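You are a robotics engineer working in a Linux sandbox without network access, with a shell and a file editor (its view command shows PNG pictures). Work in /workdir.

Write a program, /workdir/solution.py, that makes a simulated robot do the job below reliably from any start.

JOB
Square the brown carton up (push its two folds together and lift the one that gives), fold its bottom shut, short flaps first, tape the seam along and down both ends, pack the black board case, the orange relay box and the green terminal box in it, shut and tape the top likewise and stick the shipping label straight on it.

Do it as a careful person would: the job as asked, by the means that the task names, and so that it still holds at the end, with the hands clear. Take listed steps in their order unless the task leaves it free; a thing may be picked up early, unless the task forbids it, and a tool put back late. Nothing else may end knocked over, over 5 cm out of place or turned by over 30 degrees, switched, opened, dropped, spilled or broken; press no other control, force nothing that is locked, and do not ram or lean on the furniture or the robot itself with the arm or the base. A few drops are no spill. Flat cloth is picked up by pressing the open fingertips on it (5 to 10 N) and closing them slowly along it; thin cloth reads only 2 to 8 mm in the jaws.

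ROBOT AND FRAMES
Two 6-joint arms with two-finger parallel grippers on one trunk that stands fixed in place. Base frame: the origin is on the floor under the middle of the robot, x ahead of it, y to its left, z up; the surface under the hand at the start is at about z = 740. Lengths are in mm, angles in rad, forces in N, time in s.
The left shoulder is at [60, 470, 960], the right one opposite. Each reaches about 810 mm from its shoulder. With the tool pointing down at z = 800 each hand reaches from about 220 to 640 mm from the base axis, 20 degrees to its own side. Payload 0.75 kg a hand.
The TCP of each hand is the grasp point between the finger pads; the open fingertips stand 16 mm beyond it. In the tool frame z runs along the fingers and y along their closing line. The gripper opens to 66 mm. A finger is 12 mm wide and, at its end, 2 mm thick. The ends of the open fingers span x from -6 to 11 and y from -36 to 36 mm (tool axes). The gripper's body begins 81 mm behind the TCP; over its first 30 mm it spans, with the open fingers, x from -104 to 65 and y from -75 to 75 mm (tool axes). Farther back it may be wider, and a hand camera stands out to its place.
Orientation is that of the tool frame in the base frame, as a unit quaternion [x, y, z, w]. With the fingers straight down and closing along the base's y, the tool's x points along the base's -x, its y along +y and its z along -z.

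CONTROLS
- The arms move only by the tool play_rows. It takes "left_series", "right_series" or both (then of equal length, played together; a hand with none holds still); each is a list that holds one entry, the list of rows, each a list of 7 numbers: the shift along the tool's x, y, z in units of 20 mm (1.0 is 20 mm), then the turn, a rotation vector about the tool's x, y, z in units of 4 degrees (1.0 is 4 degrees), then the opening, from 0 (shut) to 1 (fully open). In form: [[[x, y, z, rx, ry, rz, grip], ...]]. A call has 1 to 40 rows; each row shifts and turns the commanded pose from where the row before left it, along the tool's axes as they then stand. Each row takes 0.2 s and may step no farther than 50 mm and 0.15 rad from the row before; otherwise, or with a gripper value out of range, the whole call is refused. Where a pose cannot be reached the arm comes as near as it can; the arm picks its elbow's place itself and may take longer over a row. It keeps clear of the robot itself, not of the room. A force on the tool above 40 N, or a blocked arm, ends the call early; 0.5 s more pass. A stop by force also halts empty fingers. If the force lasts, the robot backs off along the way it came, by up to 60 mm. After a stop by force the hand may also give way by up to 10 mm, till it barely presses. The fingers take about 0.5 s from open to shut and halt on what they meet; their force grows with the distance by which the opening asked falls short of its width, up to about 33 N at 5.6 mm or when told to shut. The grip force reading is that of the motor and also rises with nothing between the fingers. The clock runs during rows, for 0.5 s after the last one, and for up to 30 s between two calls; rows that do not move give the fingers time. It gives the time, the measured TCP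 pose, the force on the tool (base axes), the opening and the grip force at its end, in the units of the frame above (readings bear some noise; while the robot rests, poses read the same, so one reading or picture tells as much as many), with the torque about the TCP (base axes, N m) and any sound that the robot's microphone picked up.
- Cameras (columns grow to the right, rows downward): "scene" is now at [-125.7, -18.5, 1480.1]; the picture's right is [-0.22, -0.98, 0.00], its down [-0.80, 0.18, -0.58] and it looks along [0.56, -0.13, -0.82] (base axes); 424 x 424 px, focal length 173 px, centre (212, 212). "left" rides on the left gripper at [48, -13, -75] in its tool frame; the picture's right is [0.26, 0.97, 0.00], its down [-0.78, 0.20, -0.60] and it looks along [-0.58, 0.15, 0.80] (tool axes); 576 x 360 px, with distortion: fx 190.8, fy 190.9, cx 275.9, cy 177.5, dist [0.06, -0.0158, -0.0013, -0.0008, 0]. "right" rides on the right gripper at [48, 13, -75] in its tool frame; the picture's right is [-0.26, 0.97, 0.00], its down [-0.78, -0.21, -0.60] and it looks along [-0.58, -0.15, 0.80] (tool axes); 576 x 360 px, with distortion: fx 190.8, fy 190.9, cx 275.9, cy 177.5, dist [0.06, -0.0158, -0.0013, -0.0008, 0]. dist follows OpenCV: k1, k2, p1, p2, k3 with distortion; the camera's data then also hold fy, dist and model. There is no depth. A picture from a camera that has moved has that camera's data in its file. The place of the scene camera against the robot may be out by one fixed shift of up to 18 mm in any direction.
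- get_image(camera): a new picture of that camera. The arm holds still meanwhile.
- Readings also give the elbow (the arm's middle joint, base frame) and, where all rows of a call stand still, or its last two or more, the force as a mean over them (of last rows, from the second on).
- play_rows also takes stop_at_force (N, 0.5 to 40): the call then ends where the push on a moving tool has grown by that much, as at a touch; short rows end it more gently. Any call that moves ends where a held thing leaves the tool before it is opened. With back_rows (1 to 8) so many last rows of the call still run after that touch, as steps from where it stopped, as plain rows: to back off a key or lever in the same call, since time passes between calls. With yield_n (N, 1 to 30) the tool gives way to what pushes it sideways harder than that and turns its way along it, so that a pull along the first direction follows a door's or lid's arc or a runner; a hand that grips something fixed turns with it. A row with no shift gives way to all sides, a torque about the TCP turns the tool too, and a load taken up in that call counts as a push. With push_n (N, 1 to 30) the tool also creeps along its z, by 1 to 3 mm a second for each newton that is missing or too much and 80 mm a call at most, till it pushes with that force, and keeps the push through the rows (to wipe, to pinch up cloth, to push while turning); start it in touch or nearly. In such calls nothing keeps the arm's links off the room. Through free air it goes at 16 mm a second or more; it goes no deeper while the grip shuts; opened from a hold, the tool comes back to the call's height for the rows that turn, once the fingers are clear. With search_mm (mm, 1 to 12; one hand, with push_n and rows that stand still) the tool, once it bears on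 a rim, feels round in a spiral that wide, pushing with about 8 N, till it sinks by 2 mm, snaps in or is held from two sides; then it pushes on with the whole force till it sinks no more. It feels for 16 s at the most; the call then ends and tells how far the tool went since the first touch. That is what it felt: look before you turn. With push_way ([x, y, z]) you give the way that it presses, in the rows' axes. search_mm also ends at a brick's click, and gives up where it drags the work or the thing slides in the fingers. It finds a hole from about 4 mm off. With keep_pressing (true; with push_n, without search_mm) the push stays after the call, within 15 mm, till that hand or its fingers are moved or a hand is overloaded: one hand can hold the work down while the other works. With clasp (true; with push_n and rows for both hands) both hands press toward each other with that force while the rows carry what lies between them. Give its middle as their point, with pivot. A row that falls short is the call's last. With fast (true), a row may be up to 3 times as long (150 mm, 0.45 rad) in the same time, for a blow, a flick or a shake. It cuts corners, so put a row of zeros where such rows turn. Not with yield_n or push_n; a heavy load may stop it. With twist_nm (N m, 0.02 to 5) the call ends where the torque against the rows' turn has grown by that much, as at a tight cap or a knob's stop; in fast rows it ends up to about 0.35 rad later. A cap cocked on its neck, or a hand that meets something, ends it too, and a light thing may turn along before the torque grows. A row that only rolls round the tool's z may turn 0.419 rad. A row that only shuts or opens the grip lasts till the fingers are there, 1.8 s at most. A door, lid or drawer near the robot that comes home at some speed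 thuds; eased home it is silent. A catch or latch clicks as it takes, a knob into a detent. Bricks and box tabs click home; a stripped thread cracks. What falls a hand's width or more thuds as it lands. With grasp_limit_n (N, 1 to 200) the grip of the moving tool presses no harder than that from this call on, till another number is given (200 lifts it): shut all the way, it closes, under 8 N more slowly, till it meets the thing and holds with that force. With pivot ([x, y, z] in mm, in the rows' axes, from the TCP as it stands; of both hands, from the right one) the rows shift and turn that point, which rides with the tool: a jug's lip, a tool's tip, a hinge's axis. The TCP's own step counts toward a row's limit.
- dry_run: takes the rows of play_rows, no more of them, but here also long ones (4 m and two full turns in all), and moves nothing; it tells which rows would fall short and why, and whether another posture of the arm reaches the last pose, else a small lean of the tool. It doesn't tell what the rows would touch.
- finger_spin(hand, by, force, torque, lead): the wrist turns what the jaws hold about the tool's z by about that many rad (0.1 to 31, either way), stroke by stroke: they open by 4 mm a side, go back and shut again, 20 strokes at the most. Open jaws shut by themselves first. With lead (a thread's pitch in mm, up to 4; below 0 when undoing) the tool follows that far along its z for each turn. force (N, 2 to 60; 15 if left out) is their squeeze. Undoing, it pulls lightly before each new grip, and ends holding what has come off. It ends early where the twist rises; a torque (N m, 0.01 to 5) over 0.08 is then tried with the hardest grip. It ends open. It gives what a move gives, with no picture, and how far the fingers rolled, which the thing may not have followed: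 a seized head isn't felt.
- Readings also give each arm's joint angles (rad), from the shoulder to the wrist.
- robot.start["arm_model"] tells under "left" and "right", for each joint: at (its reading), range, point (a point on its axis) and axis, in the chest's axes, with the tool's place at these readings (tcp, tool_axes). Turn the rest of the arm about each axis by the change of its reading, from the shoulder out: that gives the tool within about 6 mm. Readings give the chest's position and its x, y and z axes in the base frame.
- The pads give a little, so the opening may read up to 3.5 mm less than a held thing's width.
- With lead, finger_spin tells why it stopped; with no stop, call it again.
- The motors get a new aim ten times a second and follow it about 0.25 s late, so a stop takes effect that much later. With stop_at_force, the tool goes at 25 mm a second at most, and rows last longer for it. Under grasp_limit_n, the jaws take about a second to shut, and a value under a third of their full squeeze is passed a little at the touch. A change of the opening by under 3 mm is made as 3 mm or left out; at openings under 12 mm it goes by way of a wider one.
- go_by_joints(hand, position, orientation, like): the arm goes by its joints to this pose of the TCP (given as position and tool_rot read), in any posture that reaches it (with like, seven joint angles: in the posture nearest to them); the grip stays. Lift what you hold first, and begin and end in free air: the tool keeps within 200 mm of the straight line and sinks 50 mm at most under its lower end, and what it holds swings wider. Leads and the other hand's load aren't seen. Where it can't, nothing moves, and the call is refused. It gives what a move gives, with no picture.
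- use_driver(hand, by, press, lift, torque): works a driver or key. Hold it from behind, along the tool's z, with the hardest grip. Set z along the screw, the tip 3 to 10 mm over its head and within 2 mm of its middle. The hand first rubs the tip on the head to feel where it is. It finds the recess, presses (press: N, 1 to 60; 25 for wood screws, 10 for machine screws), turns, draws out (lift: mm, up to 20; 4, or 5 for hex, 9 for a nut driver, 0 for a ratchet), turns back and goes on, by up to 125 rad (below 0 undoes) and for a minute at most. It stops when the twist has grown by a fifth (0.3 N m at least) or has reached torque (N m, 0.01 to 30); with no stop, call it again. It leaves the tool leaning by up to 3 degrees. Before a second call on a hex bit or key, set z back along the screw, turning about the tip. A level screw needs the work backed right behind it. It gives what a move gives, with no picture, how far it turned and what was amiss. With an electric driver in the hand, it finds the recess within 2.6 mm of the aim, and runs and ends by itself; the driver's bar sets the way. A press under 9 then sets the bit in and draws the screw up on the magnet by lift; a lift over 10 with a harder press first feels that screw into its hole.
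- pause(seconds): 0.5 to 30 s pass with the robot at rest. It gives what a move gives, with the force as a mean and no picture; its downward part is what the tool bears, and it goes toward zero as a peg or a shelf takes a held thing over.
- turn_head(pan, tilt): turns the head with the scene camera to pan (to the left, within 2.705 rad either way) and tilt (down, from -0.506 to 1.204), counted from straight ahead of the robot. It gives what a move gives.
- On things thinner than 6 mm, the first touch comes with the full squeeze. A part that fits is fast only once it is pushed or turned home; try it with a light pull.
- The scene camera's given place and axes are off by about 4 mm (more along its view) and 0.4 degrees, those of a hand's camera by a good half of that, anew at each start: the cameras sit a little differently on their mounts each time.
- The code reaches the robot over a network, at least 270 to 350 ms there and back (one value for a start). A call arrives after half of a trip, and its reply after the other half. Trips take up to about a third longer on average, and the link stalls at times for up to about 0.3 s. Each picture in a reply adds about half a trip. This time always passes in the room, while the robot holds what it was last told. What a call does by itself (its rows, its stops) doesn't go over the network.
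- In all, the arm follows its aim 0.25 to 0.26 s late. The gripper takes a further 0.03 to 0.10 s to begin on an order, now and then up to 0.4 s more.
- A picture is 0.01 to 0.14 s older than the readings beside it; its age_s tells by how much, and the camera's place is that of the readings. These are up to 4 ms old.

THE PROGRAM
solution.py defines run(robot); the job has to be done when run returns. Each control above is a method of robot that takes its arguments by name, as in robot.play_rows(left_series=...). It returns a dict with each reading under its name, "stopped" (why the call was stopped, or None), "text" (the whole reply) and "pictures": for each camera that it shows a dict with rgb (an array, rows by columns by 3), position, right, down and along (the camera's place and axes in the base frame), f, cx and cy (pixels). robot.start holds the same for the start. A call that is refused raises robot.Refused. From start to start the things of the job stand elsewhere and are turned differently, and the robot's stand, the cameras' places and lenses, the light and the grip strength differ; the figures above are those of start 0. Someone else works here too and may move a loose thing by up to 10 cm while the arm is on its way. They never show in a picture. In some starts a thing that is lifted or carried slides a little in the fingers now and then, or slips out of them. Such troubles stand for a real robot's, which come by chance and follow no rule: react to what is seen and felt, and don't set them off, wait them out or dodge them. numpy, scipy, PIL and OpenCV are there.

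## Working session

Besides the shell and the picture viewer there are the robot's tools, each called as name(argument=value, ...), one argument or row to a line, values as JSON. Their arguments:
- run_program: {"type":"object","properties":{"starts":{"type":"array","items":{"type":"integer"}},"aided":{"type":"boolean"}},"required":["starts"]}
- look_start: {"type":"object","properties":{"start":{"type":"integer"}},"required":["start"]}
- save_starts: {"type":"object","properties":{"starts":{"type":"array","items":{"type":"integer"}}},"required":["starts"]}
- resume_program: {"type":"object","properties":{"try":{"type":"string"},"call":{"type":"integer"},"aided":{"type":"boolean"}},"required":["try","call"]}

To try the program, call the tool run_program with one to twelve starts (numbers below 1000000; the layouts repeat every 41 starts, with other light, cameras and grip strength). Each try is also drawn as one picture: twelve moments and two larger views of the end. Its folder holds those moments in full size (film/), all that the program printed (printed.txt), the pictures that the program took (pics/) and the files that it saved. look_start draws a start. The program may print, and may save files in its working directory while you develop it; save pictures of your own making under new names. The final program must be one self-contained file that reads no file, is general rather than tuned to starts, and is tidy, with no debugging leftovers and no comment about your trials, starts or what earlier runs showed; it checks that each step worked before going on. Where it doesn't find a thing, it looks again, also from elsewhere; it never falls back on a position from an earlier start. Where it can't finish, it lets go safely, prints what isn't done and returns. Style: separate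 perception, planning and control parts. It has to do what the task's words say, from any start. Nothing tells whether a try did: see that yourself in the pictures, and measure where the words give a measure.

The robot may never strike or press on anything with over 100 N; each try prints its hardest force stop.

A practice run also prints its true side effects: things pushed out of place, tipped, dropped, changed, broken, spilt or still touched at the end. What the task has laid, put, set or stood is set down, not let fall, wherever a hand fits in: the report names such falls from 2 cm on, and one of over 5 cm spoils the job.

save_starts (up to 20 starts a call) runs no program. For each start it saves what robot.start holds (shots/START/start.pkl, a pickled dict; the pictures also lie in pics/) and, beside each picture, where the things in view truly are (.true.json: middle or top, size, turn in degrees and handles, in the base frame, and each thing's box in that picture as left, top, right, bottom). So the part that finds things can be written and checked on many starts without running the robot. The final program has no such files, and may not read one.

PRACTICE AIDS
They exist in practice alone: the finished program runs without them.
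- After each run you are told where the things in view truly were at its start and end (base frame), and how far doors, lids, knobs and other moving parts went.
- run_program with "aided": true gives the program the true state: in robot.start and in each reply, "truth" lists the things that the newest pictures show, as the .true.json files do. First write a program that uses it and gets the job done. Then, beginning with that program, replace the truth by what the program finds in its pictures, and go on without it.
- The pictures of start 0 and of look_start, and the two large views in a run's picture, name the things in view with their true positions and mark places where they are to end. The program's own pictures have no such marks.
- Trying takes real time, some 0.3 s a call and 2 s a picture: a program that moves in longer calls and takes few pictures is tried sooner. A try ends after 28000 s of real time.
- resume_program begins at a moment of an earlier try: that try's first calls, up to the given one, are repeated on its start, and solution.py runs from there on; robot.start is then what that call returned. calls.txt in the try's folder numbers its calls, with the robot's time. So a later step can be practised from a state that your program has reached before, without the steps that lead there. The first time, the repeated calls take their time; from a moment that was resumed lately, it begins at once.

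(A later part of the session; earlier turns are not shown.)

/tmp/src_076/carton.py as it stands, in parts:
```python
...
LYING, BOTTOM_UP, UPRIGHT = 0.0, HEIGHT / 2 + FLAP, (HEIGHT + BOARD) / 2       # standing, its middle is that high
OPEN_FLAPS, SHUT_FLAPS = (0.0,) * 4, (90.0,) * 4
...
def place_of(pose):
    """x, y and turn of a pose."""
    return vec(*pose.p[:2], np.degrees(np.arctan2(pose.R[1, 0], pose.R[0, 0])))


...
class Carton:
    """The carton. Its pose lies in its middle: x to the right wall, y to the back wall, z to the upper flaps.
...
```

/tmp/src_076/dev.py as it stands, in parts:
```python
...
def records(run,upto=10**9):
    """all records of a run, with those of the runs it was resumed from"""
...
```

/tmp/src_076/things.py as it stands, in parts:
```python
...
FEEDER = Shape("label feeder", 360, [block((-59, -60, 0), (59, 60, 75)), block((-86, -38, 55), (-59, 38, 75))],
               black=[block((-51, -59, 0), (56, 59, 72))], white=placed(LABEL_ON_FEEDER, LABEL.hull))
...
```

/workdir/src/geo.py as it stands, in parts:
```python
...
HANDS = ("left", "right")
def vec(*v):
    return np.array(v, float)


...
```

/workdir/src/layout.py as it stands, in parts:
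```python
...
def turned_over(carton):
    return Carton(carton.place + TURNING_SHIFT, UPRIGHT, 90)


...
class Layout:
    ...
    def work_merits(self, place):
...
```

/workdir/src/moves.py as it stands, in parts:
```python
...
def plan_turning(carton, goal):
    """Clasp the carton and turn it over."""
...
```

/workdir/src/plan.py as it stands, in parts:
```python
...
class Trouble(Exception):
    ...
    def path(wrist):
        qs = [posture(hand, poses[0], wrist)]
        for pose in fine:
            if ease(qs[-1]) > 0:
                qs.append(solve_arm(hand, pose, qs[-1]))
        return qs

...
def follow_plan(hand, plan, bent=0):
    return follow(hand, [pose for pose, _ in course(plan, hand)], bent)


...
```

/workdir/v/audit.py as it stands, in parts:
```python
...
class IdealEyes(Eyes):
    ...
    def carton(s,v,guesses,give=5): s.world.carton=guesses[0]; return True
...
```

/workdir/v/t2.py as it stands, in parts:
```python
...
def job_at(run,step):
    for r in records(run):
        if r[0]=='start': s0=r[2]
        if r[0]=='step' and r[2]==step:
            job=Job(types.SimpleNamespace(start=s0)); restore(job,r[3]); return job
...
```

```bash
cd /workdir && cat src/layout.py
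```

```text
# ---------------------------------------------------------------- planning: where things go
# Places (x, y, turn) at which both arms work best; the nearest one that this bench has room for is taken.
FLAT_SPOT, WORK_SPOT, PACK_SPOT = vec(405, -130, -68), vec(385, -160, -65), vec(385, -255, -110)
SHARED_SPOT, GUN_SPOT = vec(335, -35, 155), vec(460, -600, 0)
TURNING_SHIFT = vec(5, -45, -8)
ROOM_FOR_BOXES = 420                           # the bench that is wanted left of the flat carton's place
GUN_POINTS = GUN_GRIP.inv() @ points_on(GUN.hull)


def around(place, xs, ys, turns, best=np.zeros(3)):
    """Places on a lattice of steps from this one, those nearest to the best step first."""
    steps = lattice(xs, ys, turns)
    return place + steps[np.argsort(np.linalg.norm((steps - best) * vec(1, 1, 2), axis=1), kind="stable")]


def low(*clouds):
    """Those points that are low enough to meet a thing on the bench."""
    cloud = np.vstack(clouds)
    return cloud[cloud[:, 2] < BENCH + 110]


def room_for(shape, pose, cloud):
    return distances(cloud, placed(pose, shape.hull)).min()


def squaring_sweep(flat, work):
    lying, standing = squared(flat), Carton(work, BOTTOM_UP, 88)
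    body = lying.pose.inv() @ points_on(lying.blocks())
    return low(sweep(Squaring(flat).plan()), points_on(flat.blocks()),
               *(pose @ body for pose in standing_poses(lying, standing, np.linspace(0, 1, 6), 0)))


def shifting_sweep(carton, start, end):
    return low(*(points_on(carton.but(place=place).blocks()) for place in np.linspace(start, end, 9)))


def turned_over(carton):
    return Carton(carton.place + TURNING_SHIFT, UPRIGHT, 90)


def turning_sweep(carton):
    goal = turned_over(carton)
    body = goal.pose.inv() @ points_on(goal.blocks())
    return low(sweep(plan_turning(carton, goal)), *(turning_pose(carton, goal, share, 0) @ body for share in np.linspace(0, 1, 13)))


def plan_folding(carton):
    """The folding of the first three flaps, all of which the left hand has to reach without letting go."""
    plan = [dict(left=stage.get("left")) for stage in plan_straddling(carton, Pose()) + plan_left_flap(carton)]
    for planner in (plan_right_flap, plan_front_flap):
        plan += [dict(left=stage.get("left")) for stage in planner(carton, course(plan, "left")[-1][0])]
    return plan


def plan_taping(carton):
    return plan_rolling(carton, GUN_GRIP, [leg for way, legs in tape_strokes() for leg in [way] + legs])


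def choose_pinch(carton, goal, wanted):
    """How to take the back flap to bring the standing carton to the goal: as wanted, if the arm can."""
    def merit(pinch):
        plan = plan_pinching(carton, *pinch)
        return ease_of(plan + plan_shifting(carton, plan[1]["right"], goal))

    return choose([wanted, *itertools.product((25, 70, -30), (45, 25, 8, -25), (1, -1))], merit, 0.03)[0]


def choose_gun_roll(gun, carton):
    """How far the hand has to lean to take the gun, so that its wrist lasts through the taping; and the arm's ease then."""
    return choose((6, 9, 12, 15), lambda roll: ease_of(plan_gun_grasp(gun, roll) + plan_gun_lifting(gun, carton)), 0.1)


def choose_label_turn(feeder, carton):
    """From how far to the left the hand had best take the label; and its room then."""
    def merit(turn):
        taking = plan_label_taking(feeder, turn)
        path, room = follow_plan("left", taking + plan_label_laying(label_goal(carton), turn))
        yield 200 * room
        if room > 0:
            yield clearances("left", path[0], hand_points(24), carton.blocks()).min()
            yield distances(sweep(taking), carton.blocks()).min()

    return choose((0, 20, 35, -15, 43, 50), merit, 25)


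def grasp_merit(hand, tool, blocks):
    """How well a hand can take or leave a box at this pose: above 0 it can."""
    path, room = follow(hand, [tool.shifted(65 * Z), tool])
    if room < 0.08:
        return -1.0
    clear = min(clearances(hand, path[-1], hand_points(OPEN), blocks).min(), clearances(hand, path[-1], PALM_POINTS, FURNITURE).min())
    return min(100 * room, 2 * clear - 6, np.degrees(path[-1][2]) - 45, 25) + 15 * (-tool.R[2, 2] - 1) - 5 * (path[-1][4] < 0)


def headroom(box, pose, blocks):
    """How near a box comes to the blocks when it is lifted."""
    return distances(pose.shifted(60 * Z) @ points_on(box.hull, 15), blocks).min()


def good_picks(hand, box, pose, blocks):
    """The best few grips with which a hand can take a box at this pose and lift it, each as (merit, hand, grip)."""
    if headroom(box, pose, blocks) < 2:
        return []
    grips = [(box_grip(end, lean, camera, -share * box.size[0]), 12 * share)
             for end, lean, camera, share in itertools.product((1, -1), (15, 25, 35, 45), (1, -1), (0, 0.15, 0.3))]
    picks = [(grasp_merit(hand, pose @ grip, blocks) - cost, hand, grip) for grip, cost in grips]
    return sorted((pick for pick in picks if pick[0] > 0), key=lambda pick: -pick[0])[:7]


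def pick_merit(box, pose, blocks):
    return max((pick[0] for hand in HANDS for pick in good_picks(hand, box, pose, blocks)), default=0)


def choose_packing_grip(box, pose, blocks):
    """The grip for packing a box, and its merit; at best the hand leans away from the robot, as it does in the carton."""
    away = 1 if pose.R[0, 0] > 0 else -1
    return choose((packing_grip(box, end) for end in (away, -away)), lambda grip: grasp_merit("right", pose @ grip, blocks), 15)


class Layout:
    """Where the carton is squared, worked on and packed on this bench, where the gun rests, and the room that all this takes."""

    def __init__(self, world):
        self.world = world
        self.fixed = placed(world.places[FEEDER], FEEDER.hull) + [world.map.leaflet]
        narrow = np.clip(ROOM_FOR_BOXES + FLAT_SPOT[1] - world.map.left, 0, 60)
        self.work, _ = choose(around(WORK_SPOT, (-40, 40, 9), (-30, 20, 6), (-6, 6, 3), -narrow / 3 * Y), self.work_merits, 15)
        self.flat, _ = choose(around(FLAT_SPOT, (-45, 45, 7), (-80, 20, 6), (-8, 8, 5), -narrow * Y), self.flat_merits, 15)
        self.pack, _ = choose(around(PACK_SPOT, (-20, 50, 8), (0, 0, 1), (0, 0, 1)), self.pack_merits, 15)
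        upright = Carton(self.work, UPRIGHT, 90)
        self.taken = low(squaring_sweep(Carton(self.flat), self.work), turning_sweep(Carton(self.work, BOTTOM_UP, 90, SHUT_FLAPS)),
                         shifting_sweep(upright, self.work, self.pack))

    def footing(self, carton, overhang):
        """15 for a carton that overhangs the bench by that much, and more for less."""
        base = points_on(carton.blocks())
        return 15 + overhang + self.world.map.free(base[base[:, 2] < BENCH + 10]).min()

    def work_merits(self, place):
        bottom_up, shut = Carton(place, BOTTOM_UP, 90, SHUT_FLAPS), Carton(place, UPRIGHT, 90, SHUT_FLAPS)
        yield self.footing(shut, 35)
        yield from (14 + 200 * ease_of(plan_folding(carton)) for carton in (bottom_up, shut))
        for carton in (bottom_up, shut):
            yield from (5 + 50 * ease_of(plan) for plan in (plan_back_flap(carton), plan_steadying(carton, *BESIDE_GUN)))
        turning = plan_turning(bottom_up, turned_over(bottom_up))
        yield from (200 * ease_of(turning), 10 + distances(sweep(turning), FURNITURE[1:]).min())
        yield distances(low(turning_sweep(bottom_up), sweep(plan_taping(shut), GUN_POINTS)), self.fixed).min()

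    def flat_merits(self, place):
        flat = Carton(place)
        yield self.footing(flat, 65)
        yield distances(points_on(flat.blocks()), self.fixed).min()
        yield 6 + 150 * ease_of(plan_standing(squared(flat), Carton(self.work, BOTTOM_UP, 88)))
        yield distances(squaring_sweep(flat, self.work), self.fixed).min()
        yield 150 * ease_of(Squaring(flat).plan())

    def pack_merits(self, place):
        carton = Carton(place, UPRIGHT, 90)
        yield self.footing(carton, 25)
        yield distances(shifting_sweep(carton, self.work, place), self.fixed).min()

    def suits(self, flat):
        """Whether the flat carton can be squared where it lies."""
        return ((np.abs(flat.place - self.flat) < (45, 35, 12)).all()
                and min(self.flat_merits(flat.place)) > min(15, *self.flat_merits(self.flat)) - 7)

    def stroke(self, flat, end):
        """The plan that drags the flat carton to the end, with both hands if it has to turn; None if there is none."""
        boxes, turned = self.world.blocks(Carton, GUN), flat.pose.gap(end.pose)[1] > 1

        def holds(hand):
            for spot in lattice((-90, 240, 7), (-95, 95, 5), (7, 7, 1)):
                plan = plan_dragging(hand, spot, flat.place, end.place)
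                ends = np.array([resting(*carton.place) @ spot for carton in (flat, end)])
                path, room = follow_plan(hand, plan)
                if room > 0.06 and min(q[2] for q in path) > 0.8 and self.world.map.free(ends).min() > 15:
                    cloud = sweep(plan)
                    if distances(cloud, self.fixed).min() > 8:
                        yield plan, ends, 150 * (distances(cloud, boxes).min() < 12) + 600 * max(0, 0.15 - room, 1 - path[0][2])

        def merit(group):
            ends, cost = np.array([ends for _, ends, _ in group]), sum(cost for *_, cost in group)
            apart = (ends[0] - ends[-1])[:, 1].min()
            return apart - np.linalg.norm(ends[:, 0].mean(0) - flat.pose.p) - cost if apart > 110 or not turned else -np.inf

        before, meanwhile = (distances(shifting_sweep(flat, flat.place, c.place), self.fixed).min() for c in (flat, end))
        if meanwhile > min(before - 2, 5) and (turned or flat.pose.gap(end.pose)[0] > 8):
            options = [list(holds(hand)) for hand in HANDS]
            group, _ = choose(itertools.product(*options) if turned else zip(sum(options, [])), merit, np.inf)
            return group and together([plan for plan, *_ in group])

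    def choose_drag(self, flat):
        """The next stroke that brings the flat carton nearer to its place, as a plan; and the carton after it."""
        home, turn = Carton(self.flat).pose.p, np.clip(wrap(self.flat[2] - flat.place[2]), -45, 45)
        shared = home + (-100 - self.flat[1]) * Y          # both hands reach it there

        def moved(middle, degrees=0):
            shift = LEVEL * (middle - flat.pose.p)
            return flat.but(place=place_of(resting(*flat.place).turned(rot(Z, degrees), flat.pose.p).shifted(shift)))

        def turns(middle):
            return (moved(goal, share * turn) for share in (1, 0.5) for goal in (home, shared, (home + middle) / 2, middle))

        ends = [moved(home), moved((home + flat.pose.p) / 2)]
        if not self.suits(ends[0]):
            stops = (moved(middle) for middle in around(shared, (-60, 20, 5), (-180, 0, 7), (0, 0, 1)))
            ends = itertools.chain(turns(flat.pose.p), (stop for stop in stops if self.stroke(flat, stop)
                                                        and any(self.stroke(stop, end) for end in turns(stop.pose.p))))
        for end in itertools.chain(ends, [moved(flat.pose.p + (home - flat.pose.p) * X)]):
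            if plan := self.stroke(flat, end):
                return plan, end
        raise Trouble("no hand can drag the flat carton")

    def choose_gun_rest(self, gun, cloud):
        """A place for the gun, out of a cloud of points, from which it can be worked: where it lies, if that will do."""
        carton, others = Carton(self.work, BOTTOM_UP, 90, SHUT_FLAPS), self.world.blocks(GUN) + self.fixed

        def merit(pose):
            hull = placed(pose, GUN.hull)
            room = min(distances(cloud, hull).min() + (3 if pose is gun else -3), self.world.map.free(points_on(hull)).min() + 15)
            if room < 0 or pose is gun:
                return min(room, 200 * choose_gun_roll(pose, carton)[1])
            way = np.vstack([step @ points_on(GUN.hull) for step in between(gun, pose, 30, 10)])
            return min(room, 200 * choose_gun_roll(pose, carton)[1], distances(way, others).min() + 15)

        places = around(GUN_SPOT, (-40, 60, 6), (-60, 80, 8), (-10, 10, 3))
        return choose([gun] + [resting(*place) for place in places], merit, 15)[0]

    def choose_label_place(self, carton):
        """A place for the shut carton at which the left hand can take the label and lay it: where it is, if that will do."""
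        others = self.world.blocks(Carton) + self.fixed

        def merit(place):
            goal = carton.but(place=place)
            yield choose_label_turn(self.world.places[FEEDER], goal)[1] + 5 * (place is carton.place)
            yield 200 * ease_of(plan_steadying(goal, *BESIDE_LABEL) + plan_label_pressing(label_goal(goal)))
            if place is not carton.place:
                yield self.footing(goal, 35)
                yield 200 * ease_of(plan_carrying(carton, goal))
                yield distances(low(sweep(plan_carrying(carton, goal)), shifting_sweep(carton, carton.place, place)), others).min()

        return choose([carton.place, *around(self.work, (-20, 60, 5), (-100, 40, 8), (0, 21, 4))], merit, 15)[0]

    def choose_nudge(self, box):
        """A stroke that drags a box, which no hand can take, to where one can; and the box's pose after it."""
        pose, blocks = self.world.places[box], self.world.blocks(box) + self.fixed
        start, hull = place_of(pose), points_on(box.hull)

        def merit(option):
            hand, end, spot = option
            way = np.vstack([resting(*place) @ hull for place in np.linspace(start, end, 8)])
            yield 8 + 4 * (distances(way, blocks).min() - min(distances(pose @ hull, blocks).min(), 10))
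            yield 18 + self.world.map.free(resting(*end) @ hull).min()
            plan = plan_dragging(hand, spot, start, end)
            path, room = follow_plan(hand, plan)
            yield min(100 * room, np.degrees(path[0][2]) - 35) if room > 0 else -1
            yield min(distances(sweep(plan), blocks).min(), clearances(hand, path[0], PALM_POINTS, blocks).min())
            yield pick_merit(box, resting(*end), blocks)

        options = itertools.product(around(start, (-160, 60, 12), (-140, 140, 15), (0, 0, 1)), HANDS,
                                    box.size * lattice((-0.25, 0.25, 3), (0, 0, 1), (1, 1, 1))[[1, 0, 2]])
        (hand, end, spot), most = choose(((hand, end, spot) for end, hand, spot in options), merit, 7.5)
        if most <= 0:
            raise Trouble(f"no hand can take the {box.name}")
        return plan_dragging(hand, spot, start, end), resting(*end)

    def choose_move(self, box, places, wanted):
        """A hand, a grip and a goal for moving a box to the first free one of the places that is wanted; None if there is none."""
        pose, blocks = self.world.places[box], self.world.blocks(box) + self.fixed
        picks = sorted(good_picks("left", box, pose, blocks) + good_picks("right", box, pose, blocks), key=lambda pick: -pick[0])
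        later = self.world.blocks(box, Carton) + self.fixed + Carton(self.pack, UPRIGHT, 90).blocks()

        def leaves_room(goal):
            """Whether the box at the goal, and those next to it, can be taken again."""
            hull = placed(goal, box.hull)
            return pick_merit(box, goal, later) > 3 and all(
                pick_merit(other, at, self.world.blocks(box, other) + hull) > 0 for other, at in self.world.places.items()
                if isinstance(other, Box) and other is not box and room_for(other, at, points_on(hull)) < 45)

        def options():
            for place in places:
                goal = resting(*place)
                points = goal @ points_on(box.hull)
                if (self.world.map.free(points).min() > -12 and distances(points, blocks).min() > 12
                        and headroom(box, goal, blocks) > 12 and wanted(goal) and leaves_room(goal)):
                    yield from ((merit, hand, grip, goal @ Pose(R=rot(Z, turn))) for merit, hand, grip in picks for turn in (0, 180))

        best, merit = choose(options(), lambda o: min(o[0], grasp_merit(o[1], o[3] @ o[2], blocks)), min(12, picks[0][0]))
        return best[1:] if merit > 0 else None

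    def choose_handing(self, box):
        """A move that takes a box to where the right hand can take it for packing, and the left one can reach."""
        blocks = self.world.blocks(box) + self.fixed
        return self.choose_move(box, around(SHARED_SPOT, (-30, 90, 9), (-60, 60, 9), (-40, 40, 5)),
                                lambda goal: choose_packing_grip(box, goal, blocks)[1] > 10)

    def choose_parking(self, box, cloud):
        """A move that takes a box out of a cloud of points, for good if it can; or else to where the left hand can take it on."""
        pose, whole = self.world.places[box], np.vstack([cloud, self.taken])
        places = lattice((280, 620, 18), (-470, 370, 43), (0, 150, 6))
        places = places[np.argsort(np.linalg.norm(places[:, :2] - pose.p[:2], axis=1), kind="stable")]
        return (self.choose_move(box, places, lambda goal: room_for(box, goal, whole) > 18)
                or self.choose_move(box, places, lambda goal: room_for(box, goal, cloud) > 18)
                or (None if good_picks("left", box, pose, self.world.blocks(box)) else self.choose_handing(box)))
```

```bash
cd /workdir && cat src/plan.py | sed -n 1,229p; cat v/t2.py
```

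```text
# ---------------------------------------------------------------- planning: room for the arms
FURNITURE = [block((200, -1500, 600), (1100, 600, BENCH)), block((-200, -640, 770), (180, 640, 835))]      # bench, robot's stand
PARK = vec(-0.1, -0.55, 1.5, 0, 1.5, 0)        # a posture that leaves the bench in the scene camera's view
JOINT_PACE = vec(16, 16, 14, 9, 9, 8)          # rows per rad
WRISTS = vec(0, 0, 0, 0, 1, 0), vec(0, 0, 0, np.pi, -1, np.pi)     # bent the usual way, and the other way


class Trouble(Exception):
    """Something did not work."""


def choose(options, merit, enough):
    """The first option whose merit is enough, else the one with the most; and that merit.

    The merit may yield several terms, of which the least counts."""
    best, most = None, -np.inf
    for option in options:
        terms, least = merit(option), np.inf
        for term in terms if isinstance(terms, types.GeneratorType) else [terms]:
            least = min(least, term)
            if least <= most:
                break
        else:
            best, most = option, least
        if most >= enough:
            break
    return best, most


def distances(points, blocks):
    """How far each point is from each block; below zero inside it."""
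    R, p, half = (np.array(part) for part in zip(*((pose.R, pose.p, half) for pose, half in blocks)))
    beyond = np.abs((points[None] - p[:, None]) @ R) - half[:, None]
    return np.linalg.norm(np.maximum(beyond, 0), axis=2) + np.minimum(beyond.max(2), 0)


def clearances(hand, q, skin, blocks):
    """How far each block is from the forearm and from the skin, which are points in the tool frame."""
    elbow, wrist, tool = arm_chain(hand, q)
    points = np.vstack([tool @ skin, np.linspace(elbow, wrist, 7)])
    return (distances(points, blocks) - np.r_[np.zeros(len(skin)), np.full(7, 38.0)]).min(1)


def between(a, b, mm, degrees):
    """Poses from just after a up to b, no farther apart than that."""
    count = int(np.max(vec(*a.gap(b)) / (mm, degrees))) + 1
    return [a.toward(b, k / count) for k in range(1, count + 1)]


def posture(hand, pose, wrist=WRISTS[0]):
    """The joint angles for a pose with the wrist bent that way, or None."""
    q = solve_arm(hand, pose, wrist)
    if q is not None:
        if q[4] * wrist[4] < 0:
            q[3:] = q[3] + np.pi, -q[4], q[5] + np.pi
        q[[3, 5]] = wrap(q[[3, 5]], 2 * np.pi)
    return q


def ease(q):
    """How far (rad) a posture is from the joints' ends, from a straight wrist and from meeting the robot's body."""
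    if q is None:
        return -1.0
    wrist = _ry(q[1]) @ vec(ELBOW_OFFSET + FOREARM * np.sin(q[2]), 0, UPPER_ARM + FOREARM * np.cos(q[2]))
    return min(joint_room(q), abs(q[4]) - 0.1, (np.hypot(wrist[0], max(0, wrist[2] - 60)) - 135) / 200)


def follow(hand, poses, bent=0):
    """Joint angles along a list of poses, and their least ease.

    The wrist is bent as the sign of bent says if that is possible, else the usual way if that will do."""
    fine = [pose for a, b in zip(poses, poses[1:]) for pose in between(a, b, 40, 8)]

    def path(wrist):
        qs = [posture(hand, poses[0], wrist)]
        for pose in fine:
            if ease(qs[-1]) > 0:
                qs.append(solve_arm(hand, pose, qs[-1]))
        return qs

    usual, other = ((qs, min(map(ease, qs))) for qs in map(path, WRISTS))
    kept = usual if bent > 0 else other
    if bent and kept[1] > 0.05:
        return kept
    return other if usual[1] < min(0.15, other[1] - 0.02) else usual


def hub(q):
    """A posture high above the bench, with the wrist bent a little the same way as in q."""
    return vec(-0.1, -0.4, 1.9, 0, 0.4 * np.sign(q[4]), 0)


def find_route(hand, start, end, skin, blocks, margin=25.0):
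    """Joint angles to go through from start to end, clear of the blocks; nearer only close to either end."""
    near = [(clearances(hand, q, skin, blocks) - 3, tool_pose(hand, q).p) for q in (start, end)]
    random = np.random.default_rng(1)

    def clear(a, b):
        for q in random.permutation(np.linspace(a, b, int(np.abs((b - a) * JOINT_PACE).max() * 1.5) + 2)):
            need = np.minimum(*(least + 0.1 * np.linalg.norm(tool_pose(hand, q).p - p) for least, p in near))
            if (clearances(hand, q, skin, blocks) < np.minimum(need, margin)).any():
                return False
        return True

    def nearby(q, spread):
        for _ in range(30):
            pose = tool_pose(hand, q + random.normal(size=6) * random.uniform(0, spread)).backed(random.uniform(0, 100))
            via = solve_arm(hand, pose.shifted(random.uniform(0, 200) * Z), q)
            if ease(via) > 0.15 and via[4] * end[4] > 0:
                return via
        return q

    def length(way):
        return np.linalg.norm(np.diff([start] + way, axis=0) * JOINT_PACE, axis=1).sum()

    if clear(start, end):
        return [end]
    ways = [[nearby(start + random.uniform() * (end - start), 0.3), end] for _ in range(80)]
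    ways += [[nearby(start, 0.2), nearby(end, 0.2), end] for _ in range(250)]
    ways += [[nearby(start, 0.1), hub(end), nearby(end, 0.1), end] for _ in range(60)]
    for way in sorted(ways, key=length):
        if all(clear(a, b) for a, b in zip([start] + way, way)):
            return way
    raise Trouble(f"there is no clear way for the {hand} arm")


def in_sight(hand, tool, points, opening=OPEN):
    """Which points a hand's camera sees past its own fingers."""
    camera = tool @ CAMERA[hand]
    c = camera.inv() @ points
    framed = (np.abs(c[:, 0]) < 1.2 * c[:, 2]) & (np.abs(c[:, 1]) < 0.8 * c[:, 2])
    return framed & ~rays_hit(finger_blocks(tool, opening), camera.p, points, 1)


def viewpoint(hand, start, points, eye, blocks):
    """A posture, clear of the blocks, whose camera shows the points from near that eye; None if there is none."""
    random, best = np.random.default_rng(3), (np.inf, None)
    for spread in np.linspace(0, 110, 1500):
        offset = random.normal(size=3) * spread
        sight = unit(points.mean(0) - eye - offset) + random.normal(size=3) * 0.25
        tool = Pose(eye + offset, axes(sight, x=random.normal(size=3))) @ CAMERA[hand].inv()
        q = posture(hand, tool)
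        cost = np.linalg.norm(offset) + 2 * np.abs((q - start) * JOINT_PACE).max() if ease(q) > 0.15 else np.inf
        if cost < best[0]:
            cost += 400 * (1 - in_sight(hand, tool, points).mean())
            if cost < best[0] and clearances(hand, q, hand_points(OPEN), blocks).min() > 30:
                best = (cost, q)
    return best[1]


def calibration_postures(hand, flat, blocks, count=8):
    """A tour of postures from which the flat carton tells most about the joints' zeros and the camera's mount."""
    base = resting(*flat.place) @ Pose(WIDTH / 2 * X)
    rim = base @ np.vstack([lattice((-185, 185, 7), (-124, 124, 2), (8, 8, 1)), lattice((-185, 185, 2), (-80, 80, 4), (8, 8, 1))])
    across = np.array([base.R[:, 1]] * 14 + [base.R[:, 0]] * 8)
    random, options = np.random.default_rng(2), []

    def information(q, seen):
        def pixels(x, points):
            camera = tool_pose(hand, q + x[:6] * ZERO_SPREAD) @ CAMERA[hand] @ small_pose(x[6:] * MOUNT_SPREAD)
            c = camera.inv() @ points[seen]
            return 190 * c[:, :2] / c[:, 2:]

        at = pixels(np.zeros(12), rim)
        normal = pixels(np.zeros(12), rim + across) - at
        normal /= np.linalg.norm(normal, axis=1)[:, None]
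        slopes = np.array([((pixels(1e-3 * e, rim) - at) * normal).sum(1) for e in np.eye(12)]) / 1e-3
        return slopes @ slopes.T

    for _ in range(8000):
        eye = base.p + random.uniform((-220, -300, 170), (150, 420, 380))
        sight = base.p + random.normal(size=3) * vec(50, 50, 0) - eye
        tool = Pose(eye, axes(sight, x=random.normal(size=3))) @ CAMERA[hand].inv()
        q = posture(hand, tool)
        if len(options) < 150 and ease(q) > 0.25 and abs(q[3]) < 2 and abs(q[5]) < 2.5:
            seen = in_sight(hand, tool, rim)
            if seen.sum() >= 13 and clearances(hand, q, hand_points(OPEN), blocks).min() > 50:
                options.append((q, information(q, seen)))
    if len(options) < count:
        raise Trouble(f"the {hand} hand cannot look at the carton")
    known, chosen, tour = np.eye(12), [], [PARK]
    for _ in range(count):
        q, gain = options.pop(int(np.argmax([np.linalg.slogdet(known + gain)[1] for _, gain in options])))
        known, chosen = known + gain, chosen + [q]
    while chosen:
        tour.append(chosen.pop(int(np.argmin([np.abs((q - tour[-1]) * JOINT_PACE).max() for q in chosen]))))
    return tour[1:]


def waypoints(way, pose=None, opening=None, push=None):
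    """A hand's part of a stage, spelt out as (pose, opening, push); what a waypoint leaves out stays as it was."""
    spelt = []
    for point in [] if way is None else way if isinstance(way, list) else [way]:
        for item in point if isinstance(point, tuple) else (point,):
            if isinstance(item, Pose):
                pose = item
            elif np.ndim(item):
                push = item
            else:
                opening = float(np.clip(item, 0, OPEN))
        spelt.append((pose, opening, push))
    return spelt


def course(plan, hand):
    """The poses that a plan takes a hand through, each with its opening."""
    spelt = [(None, OPEN, None)]
    for stage in plan:
        spelt += waypoints(stage.get(hand), *spelt[-1])
    return [(pose, opening) for pose, opening, _ in spelt if pose is not None]


def follow_plan(hand, plan, bent=0):
    return follow(hand, [pose for pose, _ in course(plan, hand)], bent)


def ease_of(plan):
    return min(follow_plan(hand, plan)[1] for hand in HANDS if course(plan, hand))


def sweep(plan, load=np.zeros((0, 3))):
    """The points that the hands pass in a plan, with a load in the right one."""
    cloud = []
    for hand in HANDS:
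        way = course(plan, hand)
        for (a, _), (b, opening) in zip(way[:1] + way, way):
            skin = np.vstack([hand_points(opening)] + [load] * (hand == "right"))
            cloud += [pose @ skin for pose in between(a, b, 30, 12)]
    return np.vstack(cloud)
import sys; sys.path.insert(0,'/workdir/v')
from lib import *
def job_at(run,step):
    for r in records(run):
        if r[0]=='start': s0=r[2]
        if r[0]=='step' and r[2]==step:
            job=Job(types.SimpleNamespace(start=s0)); restore(job,r[3]); return job
if __name__=='__main__':
    job=job_at('076_start25',2); L=job.layout
    print(place_of(job.world.places[FEEDER]))
    for p in ((385,-160,-65),(385,-190,-65),(385,-190,-59),(385,-190,-71),(405,-190,-65),(415,-190,-65),(425,-190,-65),(385,-220,-65),(385,-250,-65),(365,-190,-65)):
        print(p,np.array(list(L.work_merits(vec(*p)))).round(), choose_label_turn(job.world.places[FEEDER],Carton(vec(*p),UPRIGHT,90,SHUT_FLAPS),Carton(vec(*p),UPRIGHT,90,SHUT_FLAPS).blocks()))
    for p in ((385,-190,-65),(425,-190,-65),(430,-199,-70),(385,-230,-65)):
        c=Carton(vec(*p),UPRIGHT,90,SHUT_FLAPS)
        for turn in (-15,0,20,35,50):
            t=plan_label_taking(job.world.places[FEEDER],turn); path,room=follow_plan('left',t+plan_label_laying(label_goal(c),turn))
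            print(p,turn,'%.2f'%room,np.degrees(path[0]).round(),np.degrees(path[-1]).round() if path[-1] is not None else None,'%.0f %.0f'%(clearances("left", path[0], hand_points(24), c.blocks()).min(), distances(sweep(t), c.blocks()).min()))
```

```bash
cd /workdir && python3 - <<'E' 2>&1 | tail -30
import sys; sys.path.insert(0,'/workdir/v')
from t2 import *
for r in records('079_start3'):
    if r[0]=='call' and r[1] in (317,318): print(r[1],[l for l in r[4]['text'].split('\n') if 'reach' in l or 'left_joint' in l or 'left_elbow' in l or 'left joints' in l])
job=job_at('079_start3',6); W=job.world
print(job.layout.work, W.carton.place, place_of(W.places[FEEDER]))
for pl in (job.layout.work, vec(334,-181,-72), vec(340,-185,-72),vec(355,-190,-71),vec(365,-190,-71),vec(365,-200,-65)):
    c=Carton(pl,BOTTOM_UP,90,SHUT_FLAPS); t=plan_turning(c,turned_over(c)); print(pl,[follow_plan(h,t)[1] for h in HANDS],list(np.round(list(job.layout.work_merits(pl)))))
E
```

```text
317 ['left_joint angles: [1.173, 0.565, 0.0, 2.091, -0.157, -0.867, 2.801]', 'left_elbow: [142.1, 275.9, 1181.1]', "left joints allow a turn about the tool's z of: [4.712, -0.175]"]
318 ['left_joint angles: [1.171, 0.614, 0.0, 2.054, -0.154, -0.878, 2.803]', 'left_elbow: [146.1, 266.0, 1170.9]', "left hand out of reach, approached as far as the arm can: row 2 (row 2: the arm would meet the robot's body; short by 7.0 mm and 0.0 rad)", "left joints allow a turn about the tool's z of: [0.0, -0.175]"]
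[ 345. -190.  -71.] [ 333.7 -181.   -71.7] [490.2  -4.5  15.5]
[ 345. -190.  -71.] [np.float64(0.2561465636718139), np.float64(0.24928436594932135)] [np.float64(35.0), np.float64(58.0), np.float64(28.0), np.float64(25.0), np.float64(21.0), np.float64(16.0), np.float64(16.0), np.float64(50.0), np.float64(25.0), np.float64(5.0)]
[ 334. -181.  -72.] [np.float64(0.24606314530542273), np.float64(0.2080239467951137)] [np.float64(26.0), np.float64(52.0), np.float64(21.0), np.float64(23.0), np.float64(23.0), np.float64(14.0), np.float64(18.0), np.float64(42.0), np.float64(18.0), np.float64(3.0)]
[ 340. -185.  -72.] [np.float64(0.23808816817789014), np.float64(0.2242864108469056)] [np.float64(32.0), np.float64(54.0), np.float64(24.0), np.float64(24.0), np.float64(22.0), np.float64(15.0), np.float64(16.0), np.float64(45.0), np.float64(24.0), np.float64(4.0)]
[ 355. -190.  -71.] [np.float64(0.23820808162470675), np.float64(0.2749151969245456)] [np.float64(45.0), np.float64(59.0), np.float64(30.0), np.float64(25.0), np.float64(19.0), np.float64(17.0), np.float64(14.0), np.float64(48.0), np.float64(35.0), np.float64(2.0)]
[ 365. -190.  -71.] [np.float64(0.21968564994566053), np.float64(0.30062901851640955)] [np.float64(55.0), np.float64(60.0), np.float64(31.0), np.float64(26.0), np.float64(18.0), np.float64(18.0), np.float64(12.0), np.float64(44.0), np.float64(45.0), np.float64(-2.0)]
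[ 365. -200.  -65.] [np.float64(0.24263037971973866), np.float64(0.2925263209022677)] [np.float64(48.0), np.float64(68.0), np.float64(32.0), np.float64(27.0), np.float64(22.0), np.float64(18.0), np.float64(16.0), np.float64(49.0), np.float64(24.0), np.float64(3.0)]
```

```bash
cd /workdir && ./lg 79_19 590 625 2>/dev/null | grep -v "auto pic" | cut -c1-190; ./lg 79_19 2>/dev/null | grep "green" | cut -c1-150 | head -12; python3 v/show.py 079_start19 3 0.9 600:610 2>/dev/null
```

```text
10:48:55
== 079_start19
#590 R(349 -241 967) e(-1 -2 2)0
#591 R(399 -244 950) e(0 -0 -0)0
#592 right
*592 share right orange 0.05
#593 R(325 -497 1267) e(1 -0 -0)0
@10 pack the green terminal box (#593, 1459 s, cpu 62)
#594 scene
*594 carton up (390 -254 -111) a93 (-33 -1 3 12) f0.84
#595 scene
*595 thing green(303 -415 90) err(-6 -3 -1) s0.88 f0.57
#596 R(304 -400 832) e(1 -1 -0)0
#597 R(302 -400 832) e(-0 -0 -0)0
#598 right
*598 closely green(303 -415 90) err(-6 -3 -1) NO f0.38
#599 scene
*599 thing green(302 -413 93) err(-7 -1 2) s0.80 s0.59 s0.30 s0.80 s0.41 f0.54
#600 R(298 -398 833) e(-3 -1 0)0
#601 R(300 -397 795) e(-1 -0 -0)0
!#602 R(305 -392 782) e(4 5 14)2 F(-3 -1 4) stopped in row 7 (right hand): the force on the tool passed its limit
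! at play:1879 < move:1902 < perform:2077 < pick_box:2268 < pack:2585
! Trouble: a move ended early: stopped in row 7 (right hand): the force on the tool passed its limit at 40 N (the readings are from after the stop); the commanded pose is now the measured on
#606 R(304 -416 838) e(-1 -0 1)1
#607 L(282 488 1313) e(-1 -3 -0)0
#608 R(320 -497 1270) e(-4 -1 2)1
#609 J R(314 -496 1264) e(-10 1 -4)2
#610 L(324 494 1267) e(0 -2 -0)0
@10 pack the green terminal box (#610, 1491 s, cpu 64)
#611 scene
*611 carton up (390 -254 -111) a93 (-33 1 3 13) f0.86
#612 scene
*612 thing green(302 -414 90) err(-7 -2 -1) s0.88 f0.55
#613 R(303 -397 833) e(1 1 -0)0
#614 right
*614 closely green(302 -414 90) err(-7 -2 -1) NO f0.39
#615 scene
*615 thing green(301 -413 94) err(-8 -1 3) s0.78 s0.59 s0.30 s0.79 s0.41 f0.56
#616 R(299 -398 832) e(-1 -0 -0)0
#617 R(301 -397 795) e(1 0 -1)0
!#618 R(306 -390 782) e(5 8 15)2 F(-1 1 3) RT=5 stopped in row 7 (right hand): the force on the tool passed its limit
! at play:1879 < move:1902 < perform:2077 < pick_box:2268 < pack:2585
! Trouble: a move ended early: stopped in row 7 (right hand): the force on the tool passed its limit at 40 N (the readings are from after the stop); the commanded pose is now the measured on
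#622 R(305 -414 838) e(-0 -1 1)1 RT=1
#623 L(287 490 1312) e(0 -1 -1)1
#624 R(319 -497 1269) e(-5 -1 1)0
#625 J R(313 -497 1262) e(-11 -0 -5)3
#1 L(321 501 1270) e(-3 4 3)1 |black (364 158 753) y-99 t0 |gun (476 -628 769) y13 t0 Lw=2 |carton (760 -196 873) y-93 t0 |green (493 -19 755) y78 t0 
*45 thing green(490 -23 79) err(-3 -4 1) s0.78 s0.92 f0.49
*74 thing green(488 -23 80) err(-5 -4 2) s0.92 f0.49
*78 closely green(491 -20 77) err(-2 -1 -1) f0.90
#83 R(488 -27 815) e(-1 0 1)0 F(7 6 -8) g45.2 |green (491 -20 805) y78 t0
#84 R(301 -417 814) e(1 1 -1)0 g45.2 |green (308 -411 798) y91 t2
#85 R(298 -418 776) e(-2 -0 -0)0 g45.2 |green (306 -412 761) y91 t2
#87 R(302 -418 770) e(2 -1 5)1 g45.2 |green (309 -412 755) y91 t0
*91 thing green(303 -415 90) err(-6 -3 -1) s0.92 f0.68
*109 thing green(303 -414 90) err(-6 -2 -1) s0.91 f0.68
*438 thing green(302 -414 90) err(-7 -2 -1) s0.92 f0.67
@10 pack the green terminal box (#593, 1459 s, cpu 62)
[603, 604, 605]
```

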